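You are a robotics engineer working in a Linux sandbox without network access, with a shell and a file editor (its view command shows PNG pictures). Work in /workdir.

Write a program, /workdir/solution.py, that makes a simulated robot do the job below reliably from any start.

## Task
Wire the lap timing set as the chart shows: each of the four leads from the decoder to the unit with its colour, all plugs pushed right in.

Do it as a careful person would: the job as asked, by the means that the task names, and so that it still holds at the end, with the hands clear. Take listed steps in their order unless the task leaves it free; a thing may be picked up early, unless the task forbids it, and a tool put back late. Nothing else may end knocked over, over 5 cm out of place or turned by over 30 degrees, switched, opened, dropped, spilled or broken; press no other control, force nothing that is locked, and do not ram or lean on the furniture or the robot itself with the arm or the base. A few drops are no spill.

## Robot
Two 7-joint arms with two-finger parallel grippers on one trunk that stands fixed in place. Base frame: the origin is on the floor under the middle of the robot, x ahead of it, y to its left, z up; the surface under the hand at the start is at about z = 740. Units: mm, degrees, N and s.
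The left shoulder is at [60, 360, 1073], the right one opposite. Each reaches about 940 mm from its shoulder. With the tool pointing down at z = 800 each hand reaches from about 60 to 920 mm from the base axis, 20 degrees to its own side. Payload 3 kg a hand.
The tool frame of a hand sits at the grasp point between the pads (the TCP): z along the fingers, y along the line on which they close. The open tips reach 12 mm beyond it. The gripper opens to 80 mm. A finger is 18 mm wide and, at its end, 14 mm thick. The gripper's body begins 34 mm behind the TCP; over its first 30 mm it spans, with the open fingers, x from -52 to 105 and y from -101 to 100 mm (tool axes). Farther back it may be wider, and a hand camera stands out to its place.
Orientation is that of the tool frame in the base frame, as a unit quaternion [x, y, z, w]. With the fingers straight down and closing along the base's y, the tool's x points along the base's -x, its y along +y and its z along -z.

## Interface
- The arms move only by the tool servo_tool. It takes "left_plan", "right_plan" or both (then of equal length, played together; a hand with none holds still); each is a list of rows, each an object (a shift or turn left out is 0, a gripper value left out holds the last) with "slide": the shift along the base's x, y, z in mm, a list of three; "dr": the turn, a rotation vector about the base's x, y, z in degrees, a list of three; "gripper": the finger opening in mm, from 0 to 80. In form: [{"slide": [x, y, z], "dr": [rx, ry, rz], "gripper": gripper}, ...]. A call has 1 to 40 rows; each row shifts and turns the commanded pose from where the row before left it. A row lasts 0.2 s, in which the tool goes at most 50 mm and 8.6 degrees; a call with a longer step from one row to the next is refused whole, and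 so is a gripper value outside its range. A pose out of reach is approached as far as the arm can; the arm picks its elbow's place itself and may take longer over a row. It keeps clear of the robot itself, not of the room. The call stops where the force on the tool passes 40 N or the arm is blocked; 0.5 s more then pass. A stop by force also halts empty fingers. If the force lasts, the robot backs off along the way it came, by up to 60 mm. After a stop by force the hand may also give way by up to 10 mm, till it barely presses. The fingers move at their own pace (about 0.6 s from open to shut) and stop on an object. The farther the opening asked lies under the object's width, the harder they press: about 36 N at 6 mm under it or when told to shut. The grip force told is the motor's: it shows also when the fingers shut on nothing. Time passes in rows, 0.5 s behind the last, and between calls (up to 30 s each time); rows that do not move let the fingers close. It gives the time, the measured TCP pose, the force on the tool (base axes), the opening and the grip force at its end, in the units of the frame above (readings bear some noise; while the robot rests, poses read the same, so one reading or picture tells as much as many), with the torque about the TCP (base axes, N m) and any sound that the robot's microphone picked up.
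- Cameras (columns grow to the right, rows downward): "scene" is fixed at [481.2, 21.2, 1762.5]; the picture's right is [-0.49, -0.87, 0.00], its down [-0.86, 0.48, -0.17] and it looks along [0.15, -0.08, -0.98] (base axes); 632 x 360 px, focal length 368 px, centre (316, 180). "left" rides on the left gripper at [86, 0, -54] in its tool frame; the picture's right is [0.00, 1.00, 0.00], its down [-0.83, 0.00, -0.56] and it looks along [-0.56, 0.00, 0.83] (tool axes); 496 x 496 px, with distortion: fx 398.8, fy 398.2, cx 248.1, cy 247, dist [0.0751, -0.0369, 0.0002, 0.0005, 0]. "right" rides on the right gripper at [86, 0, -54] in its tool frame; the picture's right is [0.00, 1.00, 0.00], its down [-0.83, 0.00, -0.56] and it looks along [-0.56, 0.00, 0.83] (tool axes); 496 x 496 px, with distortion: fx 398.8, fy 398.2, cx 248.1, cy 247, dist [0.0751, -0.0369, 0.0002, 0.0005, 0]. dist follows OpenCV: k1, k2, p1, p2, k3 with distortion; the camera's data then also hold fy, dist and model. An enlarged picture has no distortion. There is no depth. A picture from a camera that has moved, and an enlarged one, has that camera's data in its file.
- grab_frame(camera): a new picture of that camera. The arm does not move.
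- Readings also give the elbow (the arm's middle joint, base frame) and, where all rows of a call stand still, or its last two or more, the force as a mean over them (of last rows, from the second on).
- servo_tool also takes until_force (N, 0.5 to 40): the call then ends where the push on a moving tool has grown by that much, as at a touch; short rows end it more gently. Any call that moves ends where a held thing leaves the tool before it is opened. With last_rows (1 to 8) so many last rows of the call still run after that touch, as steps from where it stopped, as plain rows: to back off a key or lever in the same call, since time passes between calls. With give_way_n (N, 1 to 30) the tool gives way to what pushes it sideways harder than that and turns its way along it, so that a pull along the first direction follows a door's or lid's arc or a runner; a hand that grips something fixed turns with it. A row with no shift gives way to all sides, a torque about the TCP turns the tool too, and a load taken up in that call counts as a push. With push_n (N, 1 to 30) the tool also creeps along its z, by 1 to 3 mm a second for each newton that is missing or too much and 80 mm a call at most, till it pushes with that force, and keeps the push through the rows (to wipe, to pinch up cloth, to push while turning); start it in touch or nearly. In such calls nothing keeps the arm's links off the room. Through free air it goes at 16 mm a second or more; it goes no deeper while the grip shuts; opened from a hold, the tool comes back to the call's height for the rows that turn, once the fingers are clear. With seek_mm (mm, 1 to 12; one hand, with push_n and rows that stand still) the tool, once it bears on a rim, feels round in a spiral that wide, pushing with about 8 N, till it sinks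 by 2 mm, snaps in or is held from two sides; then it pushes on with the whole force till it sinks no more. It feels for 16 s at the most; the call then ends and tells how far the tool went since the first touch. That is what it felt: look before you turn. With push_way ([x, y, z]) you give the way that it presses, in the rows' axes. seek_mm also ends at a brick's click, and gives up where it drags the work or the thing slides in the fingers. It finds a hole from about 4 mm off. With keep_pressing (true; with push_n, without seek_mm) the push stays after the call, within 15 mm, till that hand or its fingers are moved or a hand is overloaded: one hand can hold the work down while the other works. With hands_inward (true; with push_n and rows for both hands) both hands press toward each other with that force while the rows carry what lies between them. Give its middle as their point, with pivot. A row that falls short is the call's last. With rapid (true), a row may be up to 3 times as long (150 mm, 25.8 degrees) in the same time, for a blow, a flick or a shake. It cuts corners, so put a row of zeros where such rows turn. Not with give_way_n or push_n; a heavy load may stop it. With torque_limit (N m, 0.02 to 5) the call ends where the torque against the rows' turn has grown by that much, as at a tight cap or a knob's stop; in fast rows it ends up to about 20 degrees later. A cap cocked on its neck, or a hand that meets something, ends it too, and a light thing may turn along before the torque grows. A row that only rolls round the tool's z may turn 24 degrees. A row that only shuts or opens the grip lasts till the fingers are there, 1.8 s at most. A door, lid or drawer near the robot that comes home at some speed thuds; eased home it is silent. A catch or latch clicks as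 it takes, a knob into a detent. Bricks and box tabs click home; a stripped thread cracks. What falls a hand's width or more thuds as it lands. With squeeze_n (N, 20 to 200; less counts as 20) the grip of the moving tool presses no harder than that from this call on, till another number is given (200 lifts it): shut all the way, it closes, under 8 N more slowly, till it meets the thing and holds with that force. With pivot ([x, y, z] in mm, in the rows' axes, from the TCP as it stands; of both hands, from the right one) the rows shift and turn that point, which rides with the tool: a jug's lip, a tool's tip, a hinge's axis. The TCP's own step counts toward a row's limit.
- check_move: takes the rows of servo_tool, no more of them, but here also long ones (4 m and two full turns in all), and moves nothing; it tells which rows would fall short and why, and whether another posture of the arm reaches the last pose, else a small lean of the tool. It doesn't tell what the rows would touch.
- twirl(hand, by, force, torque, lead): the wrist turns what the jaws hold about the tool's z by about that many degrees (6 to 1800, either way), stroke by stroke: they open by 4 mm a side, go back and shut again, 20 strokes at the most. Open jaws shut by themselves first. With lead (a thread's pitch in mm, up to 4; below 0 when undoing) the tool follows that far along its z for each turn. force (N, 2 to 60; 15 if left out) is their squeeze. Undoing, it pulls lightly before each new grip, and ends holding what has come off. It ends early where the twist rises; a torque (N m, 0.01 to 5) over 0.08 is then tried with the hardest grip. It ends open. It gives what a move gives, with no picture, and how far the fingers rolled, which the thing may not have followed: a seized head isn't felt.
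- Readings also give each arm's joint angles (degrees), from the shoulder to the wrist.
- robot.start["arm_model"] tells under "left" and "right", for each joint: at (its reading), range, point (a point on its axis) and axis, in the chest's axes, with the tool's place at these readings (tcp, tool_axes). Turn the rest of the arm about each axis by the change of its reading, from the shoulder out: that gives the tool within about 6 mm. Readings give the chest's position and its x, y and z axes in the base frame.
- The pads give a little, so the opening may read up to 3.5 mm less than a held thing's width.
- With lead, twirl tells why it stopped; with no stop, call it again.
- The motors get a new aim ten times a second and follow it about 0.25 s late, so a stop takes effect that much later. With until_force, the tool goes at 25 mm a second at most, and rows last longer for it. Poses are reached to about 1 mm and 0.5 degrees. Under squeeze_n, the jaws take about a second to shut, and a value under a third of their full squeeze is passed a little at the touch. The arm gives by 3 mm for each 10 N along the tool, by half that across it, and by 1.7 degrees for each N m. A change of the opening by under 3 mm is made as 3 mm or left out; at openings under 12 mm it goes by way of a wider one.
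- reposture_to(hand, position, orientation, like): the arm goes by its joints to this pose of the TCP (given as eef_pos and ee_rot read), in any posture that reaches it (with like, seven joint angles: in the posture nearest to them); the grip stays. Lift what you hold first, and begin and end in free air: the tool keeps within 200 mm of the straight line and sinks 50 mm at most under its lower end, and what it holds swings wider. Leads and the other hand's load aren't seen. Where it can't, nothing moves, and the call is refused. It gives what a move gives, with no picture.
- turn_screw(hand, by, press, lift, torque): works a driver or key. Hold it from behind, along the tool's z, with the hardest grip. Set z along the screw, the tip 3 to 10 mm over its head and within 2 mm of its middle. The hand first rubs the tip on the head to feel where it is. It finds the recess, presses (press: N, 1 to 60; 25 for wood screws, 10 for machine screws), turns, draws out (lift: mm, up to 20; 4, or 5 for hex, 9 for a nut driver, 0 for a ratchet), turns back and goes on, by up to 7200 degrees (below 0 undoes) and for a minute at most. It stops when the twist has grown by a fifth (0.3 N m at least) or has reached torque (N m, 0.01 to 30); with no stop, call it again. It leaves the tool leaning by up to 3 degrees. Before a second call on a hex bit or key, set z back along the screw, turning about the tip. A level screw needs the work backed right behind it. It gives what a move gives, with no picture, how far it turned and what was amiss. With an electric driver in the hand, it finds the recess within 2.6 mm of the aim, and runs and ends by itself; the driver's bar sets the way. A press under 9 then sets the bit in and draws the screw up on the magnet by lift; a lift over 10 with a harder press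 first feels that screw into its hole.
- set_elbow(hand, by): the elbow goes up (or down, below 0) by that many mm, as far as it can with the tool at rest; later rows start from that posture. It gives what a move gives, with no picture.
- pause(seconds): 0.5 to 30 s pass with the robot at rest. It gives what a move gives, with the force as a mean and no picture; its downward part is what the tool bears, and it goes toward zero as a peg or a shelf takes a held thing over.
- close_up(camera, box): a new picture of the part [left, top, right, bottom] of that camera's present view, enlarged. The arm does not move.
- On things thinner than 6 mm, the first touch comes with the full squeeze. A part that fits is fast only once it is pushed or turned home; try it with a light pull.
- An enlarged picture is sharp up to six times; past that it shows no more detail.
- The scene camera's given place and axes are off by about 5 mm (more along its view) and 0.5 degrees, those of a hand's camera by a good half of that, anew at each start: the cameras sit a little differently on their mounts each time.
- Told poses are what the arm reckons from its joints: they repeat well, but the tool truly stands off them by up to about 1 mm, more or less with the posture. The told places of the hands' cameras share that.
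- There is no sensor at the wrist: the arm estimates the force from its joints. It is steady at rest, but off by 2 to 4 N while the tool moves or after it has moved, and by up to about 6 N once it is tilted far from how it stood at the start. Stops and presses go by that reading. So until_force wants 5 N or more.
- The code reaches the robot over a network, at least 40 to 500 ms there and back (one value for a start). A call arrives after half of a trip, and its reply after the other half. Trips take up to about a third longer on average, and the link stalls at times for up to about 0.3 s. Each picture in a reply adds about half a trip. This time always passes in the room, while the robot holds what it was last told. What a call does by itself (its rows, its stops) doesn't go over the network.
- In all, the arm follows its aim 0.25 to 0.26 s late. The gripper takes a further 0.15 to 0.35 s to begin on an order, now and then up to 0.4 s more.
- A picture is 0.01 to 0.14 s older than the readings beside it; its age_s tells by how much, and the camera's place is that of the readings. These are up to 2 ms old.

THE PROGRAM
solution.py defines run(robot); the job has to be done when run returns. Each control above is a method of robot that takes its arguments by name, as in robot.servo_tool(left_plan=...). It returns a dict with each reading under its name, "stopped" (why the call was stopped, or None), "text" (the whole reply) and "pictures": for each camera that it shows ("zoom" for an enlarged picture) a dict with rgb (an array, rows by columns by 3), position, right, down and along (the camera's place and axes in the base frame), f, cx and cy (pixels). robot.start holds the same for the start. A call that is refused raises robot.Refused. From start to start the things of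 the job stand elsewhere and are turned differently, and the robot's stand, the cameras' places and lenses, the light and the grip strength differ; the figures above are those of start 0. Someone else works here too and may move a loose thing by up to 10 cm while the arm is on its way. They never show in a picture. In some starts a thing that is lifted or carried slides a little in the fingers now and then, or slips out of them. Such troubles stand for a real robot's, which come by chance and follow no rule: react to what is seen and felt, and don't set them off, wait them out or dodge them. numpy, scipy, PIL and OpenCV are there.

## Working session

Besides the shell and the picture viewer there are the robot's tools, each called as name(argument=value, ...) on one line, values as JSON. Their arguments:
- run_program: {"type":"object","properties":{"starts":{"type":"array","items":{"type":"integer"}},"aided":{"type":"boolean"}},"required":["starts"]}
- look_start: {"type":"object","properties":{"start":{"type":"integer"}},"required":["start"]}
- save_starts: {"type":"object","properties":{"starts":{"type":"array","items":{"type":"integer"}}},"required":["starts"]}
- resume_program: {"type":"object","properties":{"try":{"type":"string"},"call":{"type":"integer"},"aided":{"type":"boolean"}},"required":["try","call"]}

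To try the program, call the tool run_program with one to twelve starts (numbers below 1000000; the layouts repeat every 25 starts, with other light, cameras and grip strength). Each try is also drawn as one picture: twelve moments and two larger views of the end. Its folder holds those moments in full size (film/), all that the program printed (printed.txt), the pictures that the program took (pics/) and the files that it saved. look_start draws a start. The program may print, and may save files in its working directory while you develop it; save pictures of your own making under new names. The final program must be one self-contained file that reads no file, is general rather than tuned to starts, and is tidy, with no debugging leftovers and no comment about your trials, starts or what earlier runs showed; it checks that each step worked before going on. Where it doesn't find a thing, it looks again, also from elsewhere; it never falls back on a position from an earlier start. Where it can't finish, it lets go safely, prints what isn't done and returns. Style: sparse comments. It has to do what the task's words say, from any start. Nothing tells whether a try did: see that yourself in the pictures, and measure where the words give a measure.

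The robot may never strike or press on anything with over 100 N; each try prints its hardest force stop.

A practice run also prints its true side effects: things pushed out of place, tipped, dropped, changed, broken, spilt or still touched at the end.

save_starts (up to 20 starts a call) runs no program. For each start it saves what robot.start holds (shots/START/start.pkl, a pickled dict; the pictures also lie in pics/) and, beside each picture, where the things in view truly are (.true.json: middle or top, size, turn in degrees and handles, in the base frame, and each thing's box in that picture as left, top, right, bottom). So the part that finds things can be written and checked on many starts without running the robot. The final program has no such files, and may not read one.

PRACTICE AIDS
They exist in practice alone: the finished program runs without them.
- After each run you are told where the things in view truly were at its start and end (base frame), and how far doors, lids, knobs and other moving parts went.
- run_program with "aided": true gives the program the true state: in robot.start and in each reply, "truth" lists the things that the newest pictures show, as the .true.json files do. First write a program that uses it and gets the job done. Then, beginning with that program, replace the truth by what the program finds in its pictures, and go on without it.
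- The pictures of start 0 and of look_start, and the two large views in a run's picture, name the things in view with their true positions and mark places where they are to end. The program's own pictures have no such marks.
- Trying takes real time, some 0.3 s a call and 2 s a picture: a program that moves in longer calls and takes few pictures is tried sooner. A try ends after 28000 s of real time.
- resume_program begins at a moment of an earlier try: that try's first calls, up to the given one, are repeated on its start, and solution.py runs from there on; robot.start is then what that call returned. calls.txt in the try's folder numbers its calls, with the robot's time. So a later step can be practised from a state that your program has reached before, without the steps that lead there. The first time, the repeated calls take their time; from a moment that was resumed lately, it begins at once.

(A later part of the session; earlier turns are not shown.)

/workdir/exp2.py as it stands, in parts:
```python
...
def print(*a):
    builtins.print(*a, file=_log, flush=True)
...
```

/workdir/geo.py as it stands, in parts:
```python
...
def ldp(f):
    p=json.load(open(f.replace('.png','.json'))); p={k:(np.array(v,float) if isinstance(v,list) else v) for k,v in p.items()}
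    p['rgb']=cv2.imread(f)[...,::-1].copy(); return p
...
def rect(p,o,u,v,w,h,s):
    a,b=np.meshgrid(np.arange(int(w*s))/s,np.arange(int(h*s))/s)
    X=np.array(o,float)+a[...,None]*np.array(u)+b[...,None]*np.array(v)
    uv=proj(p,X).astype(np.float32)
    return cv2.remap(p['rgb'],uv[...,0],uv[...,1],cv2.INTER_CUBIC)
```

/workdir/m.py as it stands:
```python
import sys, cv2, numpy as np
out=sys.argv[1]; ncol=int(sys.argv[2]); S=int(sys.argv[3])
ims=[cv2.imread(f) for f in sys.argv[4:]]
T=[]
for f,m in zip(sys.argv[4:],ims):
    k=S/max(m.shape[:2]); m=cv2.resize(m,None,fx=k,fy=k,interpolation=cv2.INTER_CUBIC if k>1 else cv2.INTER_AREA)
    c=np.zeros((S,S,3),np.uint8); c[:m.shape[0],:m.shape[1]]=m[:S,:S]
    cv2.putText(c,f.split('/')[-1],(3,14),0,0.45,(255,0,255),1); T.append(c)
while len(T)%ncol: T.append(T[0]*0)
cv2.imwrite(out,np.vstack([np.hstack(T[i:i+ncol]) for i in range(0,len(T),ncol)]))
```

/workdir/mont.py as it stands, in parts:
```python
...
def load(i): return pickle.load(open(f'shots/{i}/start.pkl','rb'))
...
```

run_program(starts=[0,5,12,18])

```text
start 0: the program ran to its end; ended at 72 s after 34 calls; force stops 0; side effects: pressed on wallx+ with the arm or base; picture: runs/010_start0/film.png
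truly, at the start (base frame, mm): red lead middle [557.0, -21.0, 743.0]; red plug middle [674.0, -39.0, 746.0], turned -116.0 degrees; red plug middle [644.0, -102.0, 746.0], turned -116.0 degrees; yellow lead middle [475.0, 211.0, 744.0]; yellow plug middle [589.0, 251.0, 746.0], turned -88.0 degrees; yellow plug middle [592.0, 181.0, 747.0], turned -88.0 degrees; blue lead middle [581.0, 167.0, 743.0]; blue plug middle [700.0, 152.0, 746.0], turned -114.0 degrees; blue plug middle [672.0, 89.0, 746.0], turned -114.0 degrees; green lead middle [595.0, -323.0, 743.0]; green plug middle [696.0, -262.0, 746.0], turned -76.0 degrees; green plug middle [713.0, -329.0, 746.0], turned -76.0 degrees; wiring chart middle [950.0, -5.0, 926.0], turned -90.0 degrees
truly, at the end (base frame, mm): red lead middle [557.0, -21.0, 743.0]; red plug middle [674.0, -39.0, 746.0], turned -116.0 degrees; red plug middle [644.0, -102.0, 746.0], turned -116.0 degrees; yellow lead middle [383.0, 253.0, 743.0]; yellow plug middle [495.0, 266.0, 746.0], turned -112.0 degrees; yellow plug middle [495.0, 187.0, 746.0], turned -101.0 degrees; blue lead middle [582.0, 168.0, 743.0]; blue plug middle [700.0, 152.0, 746.0], turned -114.0 degrees; blue plug middle [673.0, 88.0, 746.0], turned -114.0 degrees; green lead middle [382.0, -280.0, 743.0]; green plug middle [489.0, -240.0, 746.0], turned -94.0 degrees; green plug middle [499.0, -322.0, 746.0], turned -90.0 degrees
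solution.py:304: RuntimeWarning: overflow encountered in multiply
  self.distance = {c: cv2.distanceTransform(np.uint8(~m), cv2.DIST_L2, 5) * self.CELL

start 5: the program ran to its end; ended at 55 s after 32 calls; force stops 0; side effects: none; picture: runs/010_start5/film.png
truly, at the start (base frame, mm): red lead middle [563.0, -31.0, 743.0]; red plug middle [682.0, -15.0, 746.0], turned -92.0 degrees; red plug middle [669.0, -83.0, 746.0], turned -99.0 degrees; yellow lead middle [528.0, 284.0, 743.0]; yellow plug middle [645.0, 256.0, 746.0], turned -120.0 degrees; yellow plug middle [610.0, 196.0, 746.0], turned -120.0 degrees; blue lead middle [603.0, -23.0, 744.0]; blue plug middle [709.0, 24.0, 746.0], turned -86.0 degrees; blue plug middle [726.0, -48.0, 746.0], turned -90.0 degrees; green lead middle [536.0, -295.0, 743.0]; green plug middle [609.0, -202.0, 746.0], turned -56.0 degrees; green plug middle [649.0, -259.0, 746.0], turned -56.0 degrees
truly, at the end (base frame, mm): red lead middle [563.0, -31.0, 743.0]; red plug middle [682.0, -15.0, 746.0], turned -92.0 degrees; red plug middle [669.0, -83.0, 746.0], turned -99.0 degrees; yellow lead middle [388.0, 262.0, 743.0]; yellow plug middle [507.0, 305.0, 746.0], turned -90.0 degrees; yellow plug middle [499.0, 221.0, 746.0], turned -85.0 degrees; blue lead middle [603.0, -23.0, 744.0]; blue plug middle [709.0, 24.0, 746.0], turned -86.0 degrees; blue plug middle [726.0, -48.0, 746.0], turned -90.0 degrees; green lead middle [387.0, -276.0, 743.0]; green plug middle [500.0, -241.0, 746.0], turned -96.0 degrees; green plug middle [500.0, -308.0, 746.0], turned -82.0 degrees

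start 12: the program ran to its end; ended at 68 s after 41 calls; force stops 1, the hardest at 40 N; side effects: none; picture: runs/010_start12/film.png
truly, at the start (base frame, mm): red lead middle [569.0, -95.0, 743.0]; red plug middle [679.0, -55.0, 746.0], turned -85.0 degrees; red plug middle [685.0, -125.0, 746.0], turned -85.0 degrees; yellow lead middle [549.0, 156.0, 745.0]; yellow plug middle [646.0, 230.0, 746.0], turned -70.0 degrees; yellow plug middle [670.0, 162.0, 747.0], turned -69.0 degrees; blue lead middle [555.0, 126.0, 743.0]; blue plug middle [679.0, 112.0, 746.0], turned -112.0 degrees; blue plug middle [640.0, 48.0, 746.0], turned -109.0 degrees; green lead middle [457.0, -152.0, 743.0]; green plug middle [576.0, -149.0, 746.0], turned -106.0 degrees; green plug middle [557.0, -217.0, 746.0], turned -106.0 degrees
truly, at the end (base frame, mm): red lead middle [569.0, -95.0, 743.0]; red plug middle [679.0, -55.0, 746.0], turned -85.0 degrees; red plug middle [685.0, -125.0, 746.0], turned -85.0 degrees; yellow lead middle [384.0, 249.0, 746.0]; yellow plug middle [498.0, 254.0, 746.0], turned -109.0 degrees; yellow plug middle [496.0, 219.0, 747.0], turned -80.0 degrees; blue lead middle [375.0, 234.0, 743.0]; blue plug middle [480.0, 183.0, 746.0], turned -147.0 degrees; blue plug middle [430.0, 125.0, 746.0], turned -124.0 degrees; green lead middle [385.0, -265.0, 743.0]; green plug middle [490.0, -180.0, 746.0], turned -65.0 degrees; green plug middle [479.0, -253.0, 746.0], turned -48.0 degrees
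solution.py:304: RuntimeWarning: overflow encountered in multiply
  self.distance = {c: cv2.distanceTransform(np.uint8(~m), cv2.DIST_L2, 5) * self.CELL

start 18: the program ran to its end; ended at 89 s after 46 calls; force stops 0; side effects: none; picture: runs/010_start18/film.png
truly, at the start (base frame, mm): red lead middle [600.0, -229.0, 745.0]; red plug middle [714.0, -205.0, 746.0], turned -94.0 degrees; red plug middle [709.0, -274.0, 746.0], turned -94.0 degrees; yellow lead middle [588.0, 131.0, 743.0]; yellow plug middle [682.0, 207.0, 746.0], turned -68.0 degrees; yellow plug middle [708.0, 142.0, 746.0], turned -68.0 degrees; blue lead middle [535.0, -108.0, 744.0]; blue plug middle [633.0, -30.0, 746.0], turned -67.0 degrees; blue plug middle [649.0, -98.0, 746.0], turned -67.0 degrees; green lead middle [478.0, -193.0, 744.0]; green plug middle [595.0, -196.0, 746.0], turned -106.0 degrees; green plug middle [576.0, -261.0, 746.0], turned -109.0 degrees; wiring chart middle [950.0, -105.0, 926.0], turned -90.0 degrees
truly, at the end (base frame, mm): red lead middle [374.0, -241.0, 744.0]; red plug middle [473.0, -255.0, 746.0], turned 94.0 degrees; red plug middle [475.0, -282.0, 749.0], turned 51.0 degrees; yellow lead middle [386.0, 162.0, 743.0]; yellow plug middle [502.0, 191.0, 746.0], turned -102.0 degrees; yellow plug middle [499.0, 104.0, 746.0], turned -97.0 degrees; blue lead middle [382.0, -42.0, 743.0]; blue plug middle [509.0, -35.0, 746.0], turned -108.0 degrees; blue plug middle [470.0, -129.0, 746.0], turned -112.0 degrees; green lead middle [369.0, -342.0, 743.0]; green plug middle [450.0, -234.0, 747.0], turned -51.0 degrees; green plug middle [483.0, -340.0, 746.0], turned -59.0 degrees
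```

```bash
cd /workdir; ls runs/*start18; for s in 0 5 12 18; do echo start $s; grep -hE "stopped|==|cords|plugs|heard" runs/010_start$s/log.txt | cut -c1-250; done
```

```text
runs/009_start18:
calls.txt
film
film.png
map00.png
pics
printed.txt
solution.py

runs/010_start18:
calls.txt
film
film.png
log.txt
map00.png
map01.png
map02.png
map03.png
map04.png
pics
printed.txt
solution.py
start 0
plugs [('r', 674, -41, -27, 0.04), ('y', 587, 250, 2, 0.05), ('y', 590, 180, 1, 0.08), ('b', 699, 152, -23, 0.03), ('b', 670, 88, -24, 0.04), ('r', 644, -103, -24, 0.04), ('g', 714, -331, 12, 0.04), ('g', 697, -263, 13, 0.04)]
cords {'red': (376, set()), 'yellow': (376, set()), 'green': (372, set()), 'blue': (372, {'yellow'})}
== drag yellow [400.  204.4 743. ] room 107.54419 axis 3.031309820352011 yaw -90.538979623463 left
plugs [('r', 644, -104, -24, 0.02), ('g', 697, -263, 14, 0.04), ('g', 714, -331, 13, 0.04)]
cords {'green': (376, set())}
== drag green [ 520.3 -341.2  743. ] room 254.44653 axis 12.948837367412871 yaw 112.86587330902677 right
  t26.4 r [ 478.3 -446.5 1017.3] err [0. 0. 0.] F [ 0.6 -2.5 -1. ] g 22.0 [3.0, -13.4, -14.2, 140.1, -4.0, 60.1, -50.9] ['the left forearm leant on something, up to 178 N', 'hardest press of base, trunk or arm so far: 153 N', 'stopped in row 7 (left 
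plugs [('y', 491, 185, -12, 0.04)]
cords {}
plugs [('y', 491, 186, -12, 0.04)]
cords {}
plugs [('y', 491, 186, -12, 0.04)]
cords {}
start 5
plugs [('r', 679, -12, -3, 0.05), ('y', 641, 259, -29, 0.05), ('y', 606, 199, -29, 0.05), ('b', 704, 27, 2, 0.05), ('r', 668, -83, -7, 0.04), ('g', 648, -260, 33, 0.04), ('g', 609, -202, 33, 0.03), ('b', 724, -48, 1, 0.04)]
cords {'red': (376, {'blue'}), 'yellow': (372, set()), 'green': (368, set()), 'blue': (368, set())}
== drag yellow [460.2 323.1 743. ] room 311.99072 axis -29.81222964361581 yaw -132.55071977479503 left
plugs [('r', 680, -12, -3, 0.05), ('y', 502, 306, 0, 0.06), ('y', 495, 223, 5, 0.05), ('b', 705, 26, 2, 0.05), ('r', 668, -83, -7, 0.03), ('g', 648, -260, 32, 0.04), ('g', 609, -202, 33, 0.03), ('b', 724, -48, 1, 0.05)]
cords {'red': (376, {'blue'}), 'yellow': (376, set()), 'green': (372, set()), 'blue': (372, set())}
== drag green [ 473.1 -337.9  743. ] room 282.60156 axis 34.61039549121571 yaw 133.3732439296166 right
plugs [('y', 496, 223, 3, 0.06), ('y', 503, 306, 0, 0.09), ('b', 705, 27, 2, 0.05)]
cords {'yellow': (120, set())}
plugs [('y', 496, 223, 3, 0.06), ('y', 503, 306, 0, 0.09), ('b', 705, 27, 2, 0.05)]
cords {'yellow': (124, set())}
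plugs [('y', 496, 223, 3, 0.06), ('y', 503, 306, 0, 0.08), ('b', 705, 27, 2, 0.05)]
cords {'yellow': (116, set())}
start 12
plugs [('y', 640, 233, 21, 0.08), ('y', 664, 166, 20, 0.07), ('b', 635, 53, -19, 0.04), ('b', 674, 117, -21, 0.04), ('r', 679, -51, 7, 0.04), ('r', 686, -122, 5, 0.04), ('g', 576, -146, -15, 0.04), ('g', 557, -214, -15, 0.03)]
cords {'red': (376, set()), 'yellow': (376, set()), 'green': (372, set()), 'blue': (368, {'yellow'})}
== drag yellow [474.  140.8 743. ] room 8.4 axis 20.395389104530192 yaw -89.53878900141711 left
plugs [('b', 429, 128, -34, 0.04), ('r', 679, -52, 7, 0.04), ('r', 686, -122, 7, 0.04), ('g', 576, -147, -13, 0.03), ('g', 557, -215, -15, 0.03)]
cords {'red': (376, set()), 'green': (372, set())}
== drag green [ 384.9 -125.8  743. ] room 107.119385 axis -16.97278753082602 yaw 75.80869017256839 right
  t23.9 r [ 430.  -232.8  967.6] err [0. 0. 0.] F [1.8 1.2 0.7] g 21.7 [11.4, -14.5, 7.3, 149.8, 3.8, 51.9, -26.3] ['the left forearm leant on something, up to 71 N', 'hardest press of base, trunk or arm so far: 34 N', 'stopped in row 7 (left hand): 
plugs [('b', 429, 129, -35, 0.04), ('b', 420, -183, -105, 0.19)]
cords {'blue': (324, set())}
== drag blue [444.   -4.1 743. ] room 205.1814 axis -167.4979175708085 yaw 90.0 left
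  t60.7 l [291.  422.9 810. ] err [0. 0. 0.] F [-1.9  0.2 -0.3] g 22.0 [57.5, 6.8, -80.5, 166.2, -135.1, -0.4, 43.3] ['hardest press of base, trunk or arm so far: 34 N', "stopped in row 10 (left hand): the arm was blocked (arm near the robot's body);
plugs []
cords {}
plugs []
cords {}
start 18
plugs [('y', 678, 205, 22, 0.06), ('y', 704, 140, 22, 0.07), ('b', 646, -100, 21, 0.04), ('b', 630, -32, 21, 0.04), ('r', 709, -274, -3, 0.04), ('r', 713, -204, -2, 0.04), ('g', 594, -196, -14, 0.04), ('g', 575, -260, -18, 0.04)]
cords {'red': (372, set()), 'yellow': (372, set()), 'green': (96, set()), 'blue': (368, {'green'})}
== drag yellow [517.5  96.8 743. ] room 157.38918 axis 23.750745641850614 yaw -70.01803065429337 left
plugs [('y', 498, 190, -11, 0.05), ('y', 495, 103, -6, 0.06), ('b', 646, -100, 21, 0.04), ('b', 630, -32, 21, 0.04), ('r', 709, -274, -3, 0.04), ('r', 714, -204, -2, 0.04), ('g', 595, -196, -14, 0.04), ('g', 576, -260, -17, 0.04)]
cords {'red': (372, set()), 'yellow': (376, set()), 'green': (100, {'red'}), 'blue': (368, {'green'})}
== drag red [ 528.2 -220.3  743. ] room 20.787598 axis -6.215040573291026 yaw 84.47341060045142 right
plugs [('y', 498, 190, -11, 0.05), ('y', 496, 103, -6, 0.06), ('b', 646, -100, 21, 0.04), ('b', 630, -32, 21, 0.04), ('r', 483, -178, -15, 0.05), ('r', 494, -255, 0, 0.06), ('g', 595, -196, -14, 0.03), ('g', 575, -260, -18, 0.03)]
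cords {'red': (376, set()), 'yellow': (372, set()), 'green': (372, {'blue'}), 'blue': (368, {'green'})}
== drag green [ 406.  -178.2  743. ] room 21.5752 axis -18.125483760835362 yaw 90.05126193282928 right
  t62.2 r [ 327.  -380.8  796.7] err [0. 0. 0.] F [ 1.2 -2.4  1.6] g 2.9 [-64.5, 2.2, 57.1, 171.9, -12.5, 16.9, -103.1] ["stopped in row 7 (right hand): the arm was blocked (arm near the robot's body); the commanded pose is now the measured one"]
plugs [('y', 498, 191, -11, 0.05), ('y', 496, 103, -6, 0.05), ('b', 636, -109, 37, 0.04), ('b', 628, -36, 33, 0.03), ('r', 475, -281, -39, 0.08), ('r', 473, -255, 5, 0.14), ('g', 482, -340, 30, 0.02), ('g', 450, -234, 39, 0.04)]
cords {'red': (8, set()), 'yellow': (372, set()), 'green': (368, {'red'}), 'blue': (368, set())}
== drag blue [ 470.  -161.4  743. ] room 60.75659 axis 27.631443519075468 yaw 90.41418458000317 right
plugs [('y', 498, 190, -11, 0.06), ('y', 496, 103, -6, 0.06), ('b', 466, -130, -23, 0.04), ('b', 506, -36, -19, 0.03), ('r', 475, -281, -39, 0.07), ('r', 473, -255, 5, 0.14), ('g', 482, -340, 30, 0.02), ('g', 450, -234, 39, 0.04)]
cords {'red': (8, set()), 'yellow': (376, set()), 'green': (368, {'red', 'yellow'}), 'blue': (372, set())}
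```

```bash
cd /workdir; sed -n 1,30p runs/010_start0/log.txt | cut -c1-420; python m.py v/b.png 3 632 shots/{0,2,5,12,16,18}/pics/000_scene.png
```

```text
  t1.3 l [559.7 169.  960.2] err [-0.3 -1.   0.2] F [0.9 0.2 0.7] g 80.1 [11.5, 3.2, 9.8, 135.4, -7.8, 32.6, 27.5] []
mount left [-0.6 40.1 89.8] 0.49630545411760885 [1. 1. 1.]
mount right [-0.5 42.9 98. ] 0.5793206077917493 [1. 1. 1.]
[('red', array([766.7,  12.8, 780. ])), ('red', array([766.9, 248.6, 780. ])), ('yellow', array([767. , 148.2, 780. ])), ('yellow', array([767.8,  52.5, 780. ])), ('green', array([767.5, -28. , 780. ])), ('green', array([ 766.4, -276.4,  780. ])), ('blue', array([766.1, -65.5, 780. ])), ('blue', array([ 766.3, -170.9,  780. ]))]
  t4.2 l [ 519.4  165.3 1120.1] err [-0.6  0.2  0.1] F [0.3 0.4 1.3] g 80.1 [10.5, 2.7, 9.7, 105.6, 6.7, 92.2, 19.0] []
plugs [('r', 674, -41, -27, 0.04), ('y', 587, 250, 2, 0.05), ('y', 590, 180, 1, 0.08), ('b', 699, 152, -23, 0.03), ('b', 670, 88, -24, 0.04), ('r', 644, -103, -24, 0.04), ('g', 714, -331, 12, 0.04), ('g', 697, -263, 13, 0.04)]
cords {'red': (376, set()), 'yellow': (376, set()), 'green': (372, set()), 'blue': (372, {'yellow'})}
== drag yellow [400.  204.4 743. ] room 107.54419 axis 3.031309820352011 yaw -90.538979623463 left
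  t10.1 l [400.  204.5 758.7] err [-0.   0.1 -0.3] F [ 0.6 -0.7  1.4] g 22.0 [19.9, 19.4, 1.9, 157.4, -11.7, 3.2, -57.2] []
  t11.5 l [400.1 204.9 752.5] err [ 0.1  0.5 -0.6] F [-0.1  1.6  5.5] g 22.0 [20.4, 20.7, 1.3, 157.0, -11.9, 2.3, -57.0] []
  t12.9 l [400.1 204.9 752.5] err [ 0.1  0.5 -0.6] F [0.6 1.1 2.4] g 2.4 [20.4, 20.7, 1.3, 157.0, -11.9, 2.3, -57.0] []
  t15.7 l [388.3 260.9 904.9] err [ 0.1  0.8 -1.2] F [ 1.6 -1.7  2.2] g 2.4 [-5.8, 1.9, 18.8, 142.1, 7.4, 70.5, -85.0] []
  t18.5 l [314.6 260.8 755.3] err [-0.4  0.7 -0.8] F [-1.  -0.2  1.1] g 2.4 [25.1, 16.0, -7.0, 173.2, -11.7, -9.5, -63.8] []
  t19.7 l [314.6 260.6 755.1] err [-0.4  0.5 -1. ] F [-0.9 -0.5  2. ] g 24.4 [25.4, 16.1, -7.1, 173.2, -11.6, -9.4, -63.8] []
  t21.8 l [314.6 260.2 791.5] err [-205.4   95.1 -328.5] F [-1.  -0.6  1.1] g 80.1 [-3.3, 5.1, 12.4, 173.8, -40.0, 1.6, -44.6] ['left hand out of reach, approached as far as the arm can: row 2 (row 2: joint 4 at its end (1 is at the shoulder); short by 26.0 mm and 0.0 degrees)']
plugs [('r', 644, -104, -24, 0.02), ('g', 697, -263, 14, 0.04), ('g', 714, -331, 13, 0.04)]
cords {'green': (376, set())}
== drag green [ 520.3 -341.2  743. ] room 254.44653 axis 12.948837367412871 yaw 112.86587330902677 right
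  t26.4 r [ 478.3 -446.5 1017.3] err [0. 0. 0.] F [ 0.6 -2.5 -1. ] g 22.0 [3.0, -13.4, -14.2, 140.1, -4.0, 60.1, -50.9] ['the left forearm leant on something, up to 178 N', 'hardest press of base, trunk or arm so far: 153 N', 'stopped in row 7 (left hand): the arm was blocked (forearm on something outside); the commanded pose is now the measured one']
  t52.8 r [ 515.2 -338.5  753.2] err [-5.1  2.7  0.4] F [ 0.2 -1.3  0.4] g 22.0 [3.1, 25.9, -0.1, 142.8, 2.6, 11.4, -112.8] ['hardest press of base, trunk or arm so far: 153 N']
  t54.2 r [ 515.2 -338.5  753.3] err [-5.1  2.7  0.5] F [ 0.4 -1.4  0.5] g 3.1 [3.1, 25.9, -0.1, 142.8, 2.6, 11.4, -112.8] ['hardest press of base, trunk or arm so far: 153 N']
  t57.9 r [ 381.8 -276.8  905.4] err [-6.4  3.1 -0.4] F [ 0.1 -0.9 -0.3] g 2.9 [12.2, 0.5, -1.2, 143.8, 7.1, 70.5, -93.7] ['hardest press of base, trunk or arm so far: 153 N']
  t60.7 r [ 309.2 -277.2  756.3] err [-5.8  2.7  0.5] F [ 0.  -1.1 -1.2] g 2.9 [8.1, 16.2, 16.5, 174.3, 23.7, -10.9, -99.8] ['hardest press of base, trunk or arm so far: 153 N']
  t62.3 r [ 309.6 -276.9  756.1] err [-5.4  3.   0.3] F [-0.1 -1.4 -0.7] g 24.9 [6.9, 16.4, 17.2, 174.3, 23.1, -11.2, -99.6] ['hardest press of base, trunk or arm so far: 153 N']
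  t66.2 l [314.7 414.2 895.2] err [-205.3  249.1 -224.8] F [ 1.2 -1.3  1.5] g 80.1 [-92.7, -23.2, 67.6, 158.3, -136.4, -31.7, 36.3] ['right hand out of reach, approached as far as the arm can: row 4 (row 4: joint 6, 7 at its end (1 is at the shoulder); short by 9.0 mm and 2.0 degrees)', 'hardest press of base, trunk or arm so far: 153 N']
plugs [('y', 491, 185, -12, 0.04)]
cords {}
  t68.6 l [314.6 414.4 895.2] err [-205.4  249.3 -224.8] F [0.1 0.  0.8] g 80.1 [-92.5, -23.1, 67.4, 158.3, -136.4, -31.6, 36.1] ['hardest press of base, trunk or arm so far: 153 N']
plugs [('y', 491, 186, -12, 0.04)]
cords {}
```

View /workdir/runs/010_start0/film.png

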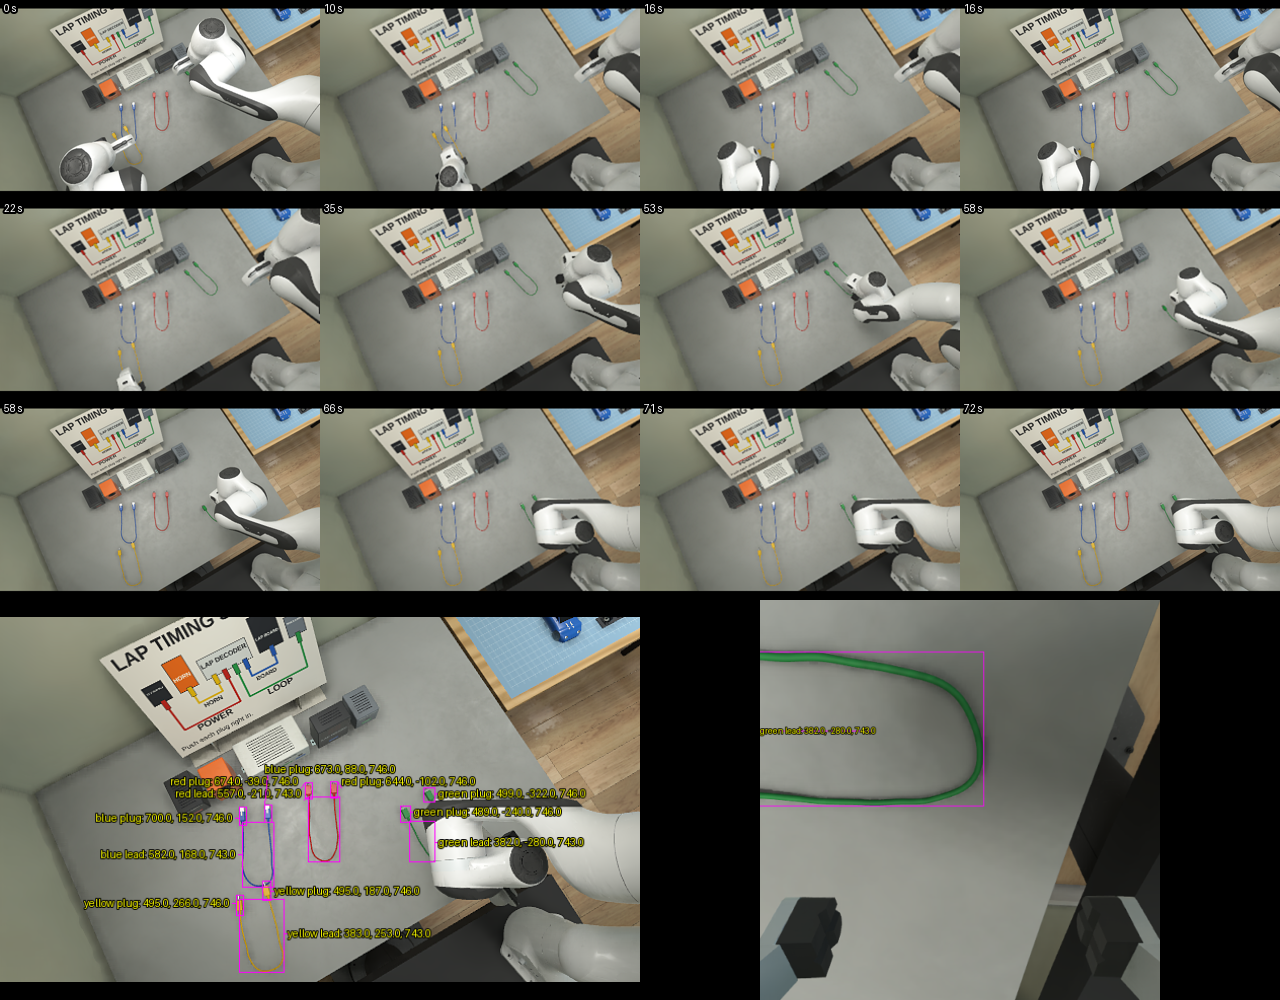

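```bash
cd /workdir; python - <<'E'
from geo import *
ims=[]
for i in (0,2,4,16,6,24):
    p=ldp(f'shots/{i}/pics/000_scene.png')
    im=rect(p,(1200,1000,740),(0,-1,0),(-1,0,0),2000,1200,0.38).copy()
    for y in range(-800,1000,200):
        cv2.line(im,(int((1000-y)*.38),0),(int((1000-y)*.38),8),(255,0,255),1); cv2.putText(im,str(y),(int((1000-y)*.38)-12,20),0,.35,(255,0,255))
    for x in range(100,1200,100):
        cv2.line(im,(0,int((1200-x)*.38)),(760,int((1200-x)*.38)),(255,0,255),1) if x==300 else None; cv2.putText(im,str(x),(2,int((1200-x)*.38)+3),0,.35,(255,0,255))
    cv2.line(im,(int(400*.38),0),(int(400*.38),456),(255,0,255),1)
    ims.append(im)
cv2.imwrite('v/a.png',np.vstack([np.hstack(ims[i:i+2]) for i in (0,2,4)])[...,::-1])
s=pickle.load(open('shots/0/start.pkl','rb'))
print(s['arm_model']['left']); print([k for k in s])
E
```

```text
{'at': [10.66, -12.3, 6.78, 134.15, 1.66, 58.07, 16.45], 'range': [[-164.0, 164.0], [-99.0, 99.0], [-164.0, 164.0], [6.0, 174.0], [-164.0, 164.0], [-33.0, 179.0], [-209.0, 119.0]], 'point': [[60.0, 360.0, 0.0], [60.0, 360.0, 0.0], [-6.1, 372.5, 308.8], [70.7, 348.1, 326.2], [424.5, 241.4, 193.1], [424.5, 241.4, 193.1], [508.9, 216.6, 86.1]], 'axis': [[0.0, 0.0, -1.0], [0.185, 0.9827, 0.0], [0.2093, -0.0394, -0.9771], [0.2971, 0.9545, 0.0251], [-0.8142, 0.2395, 0.5289], [0.2825, 0.9593, 0.0005], [-0.0001, -0.0005, 1.0]], 'slides': [False, False, False, False, False, False, False], 'tcp': [509.0, 216.7, -13.9], 'tool_axes': [[-1.0, -0.0007, -0.0001], [-0.0007, 1.0, 0.0005], [0.0001, 0.0005, -1.0]]}
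['stopped', 'text', 'time', 'left_eef_pos', 'left_ee_rot', 'left_wrist_force', 'left_torque', 'left_finger_gap', 'left_gripper_force', 'left_joint angles', 'left_elbow', 'right_eef_pos', 'right_ee_rot', 'right_wrist_force', 'right_torque', 'right_finger_gap', 'right_gripper_force', 'right_joint angles', 'right_elbow', 'chest position', 'chest axes', 'pictures', 'arm_model']
```

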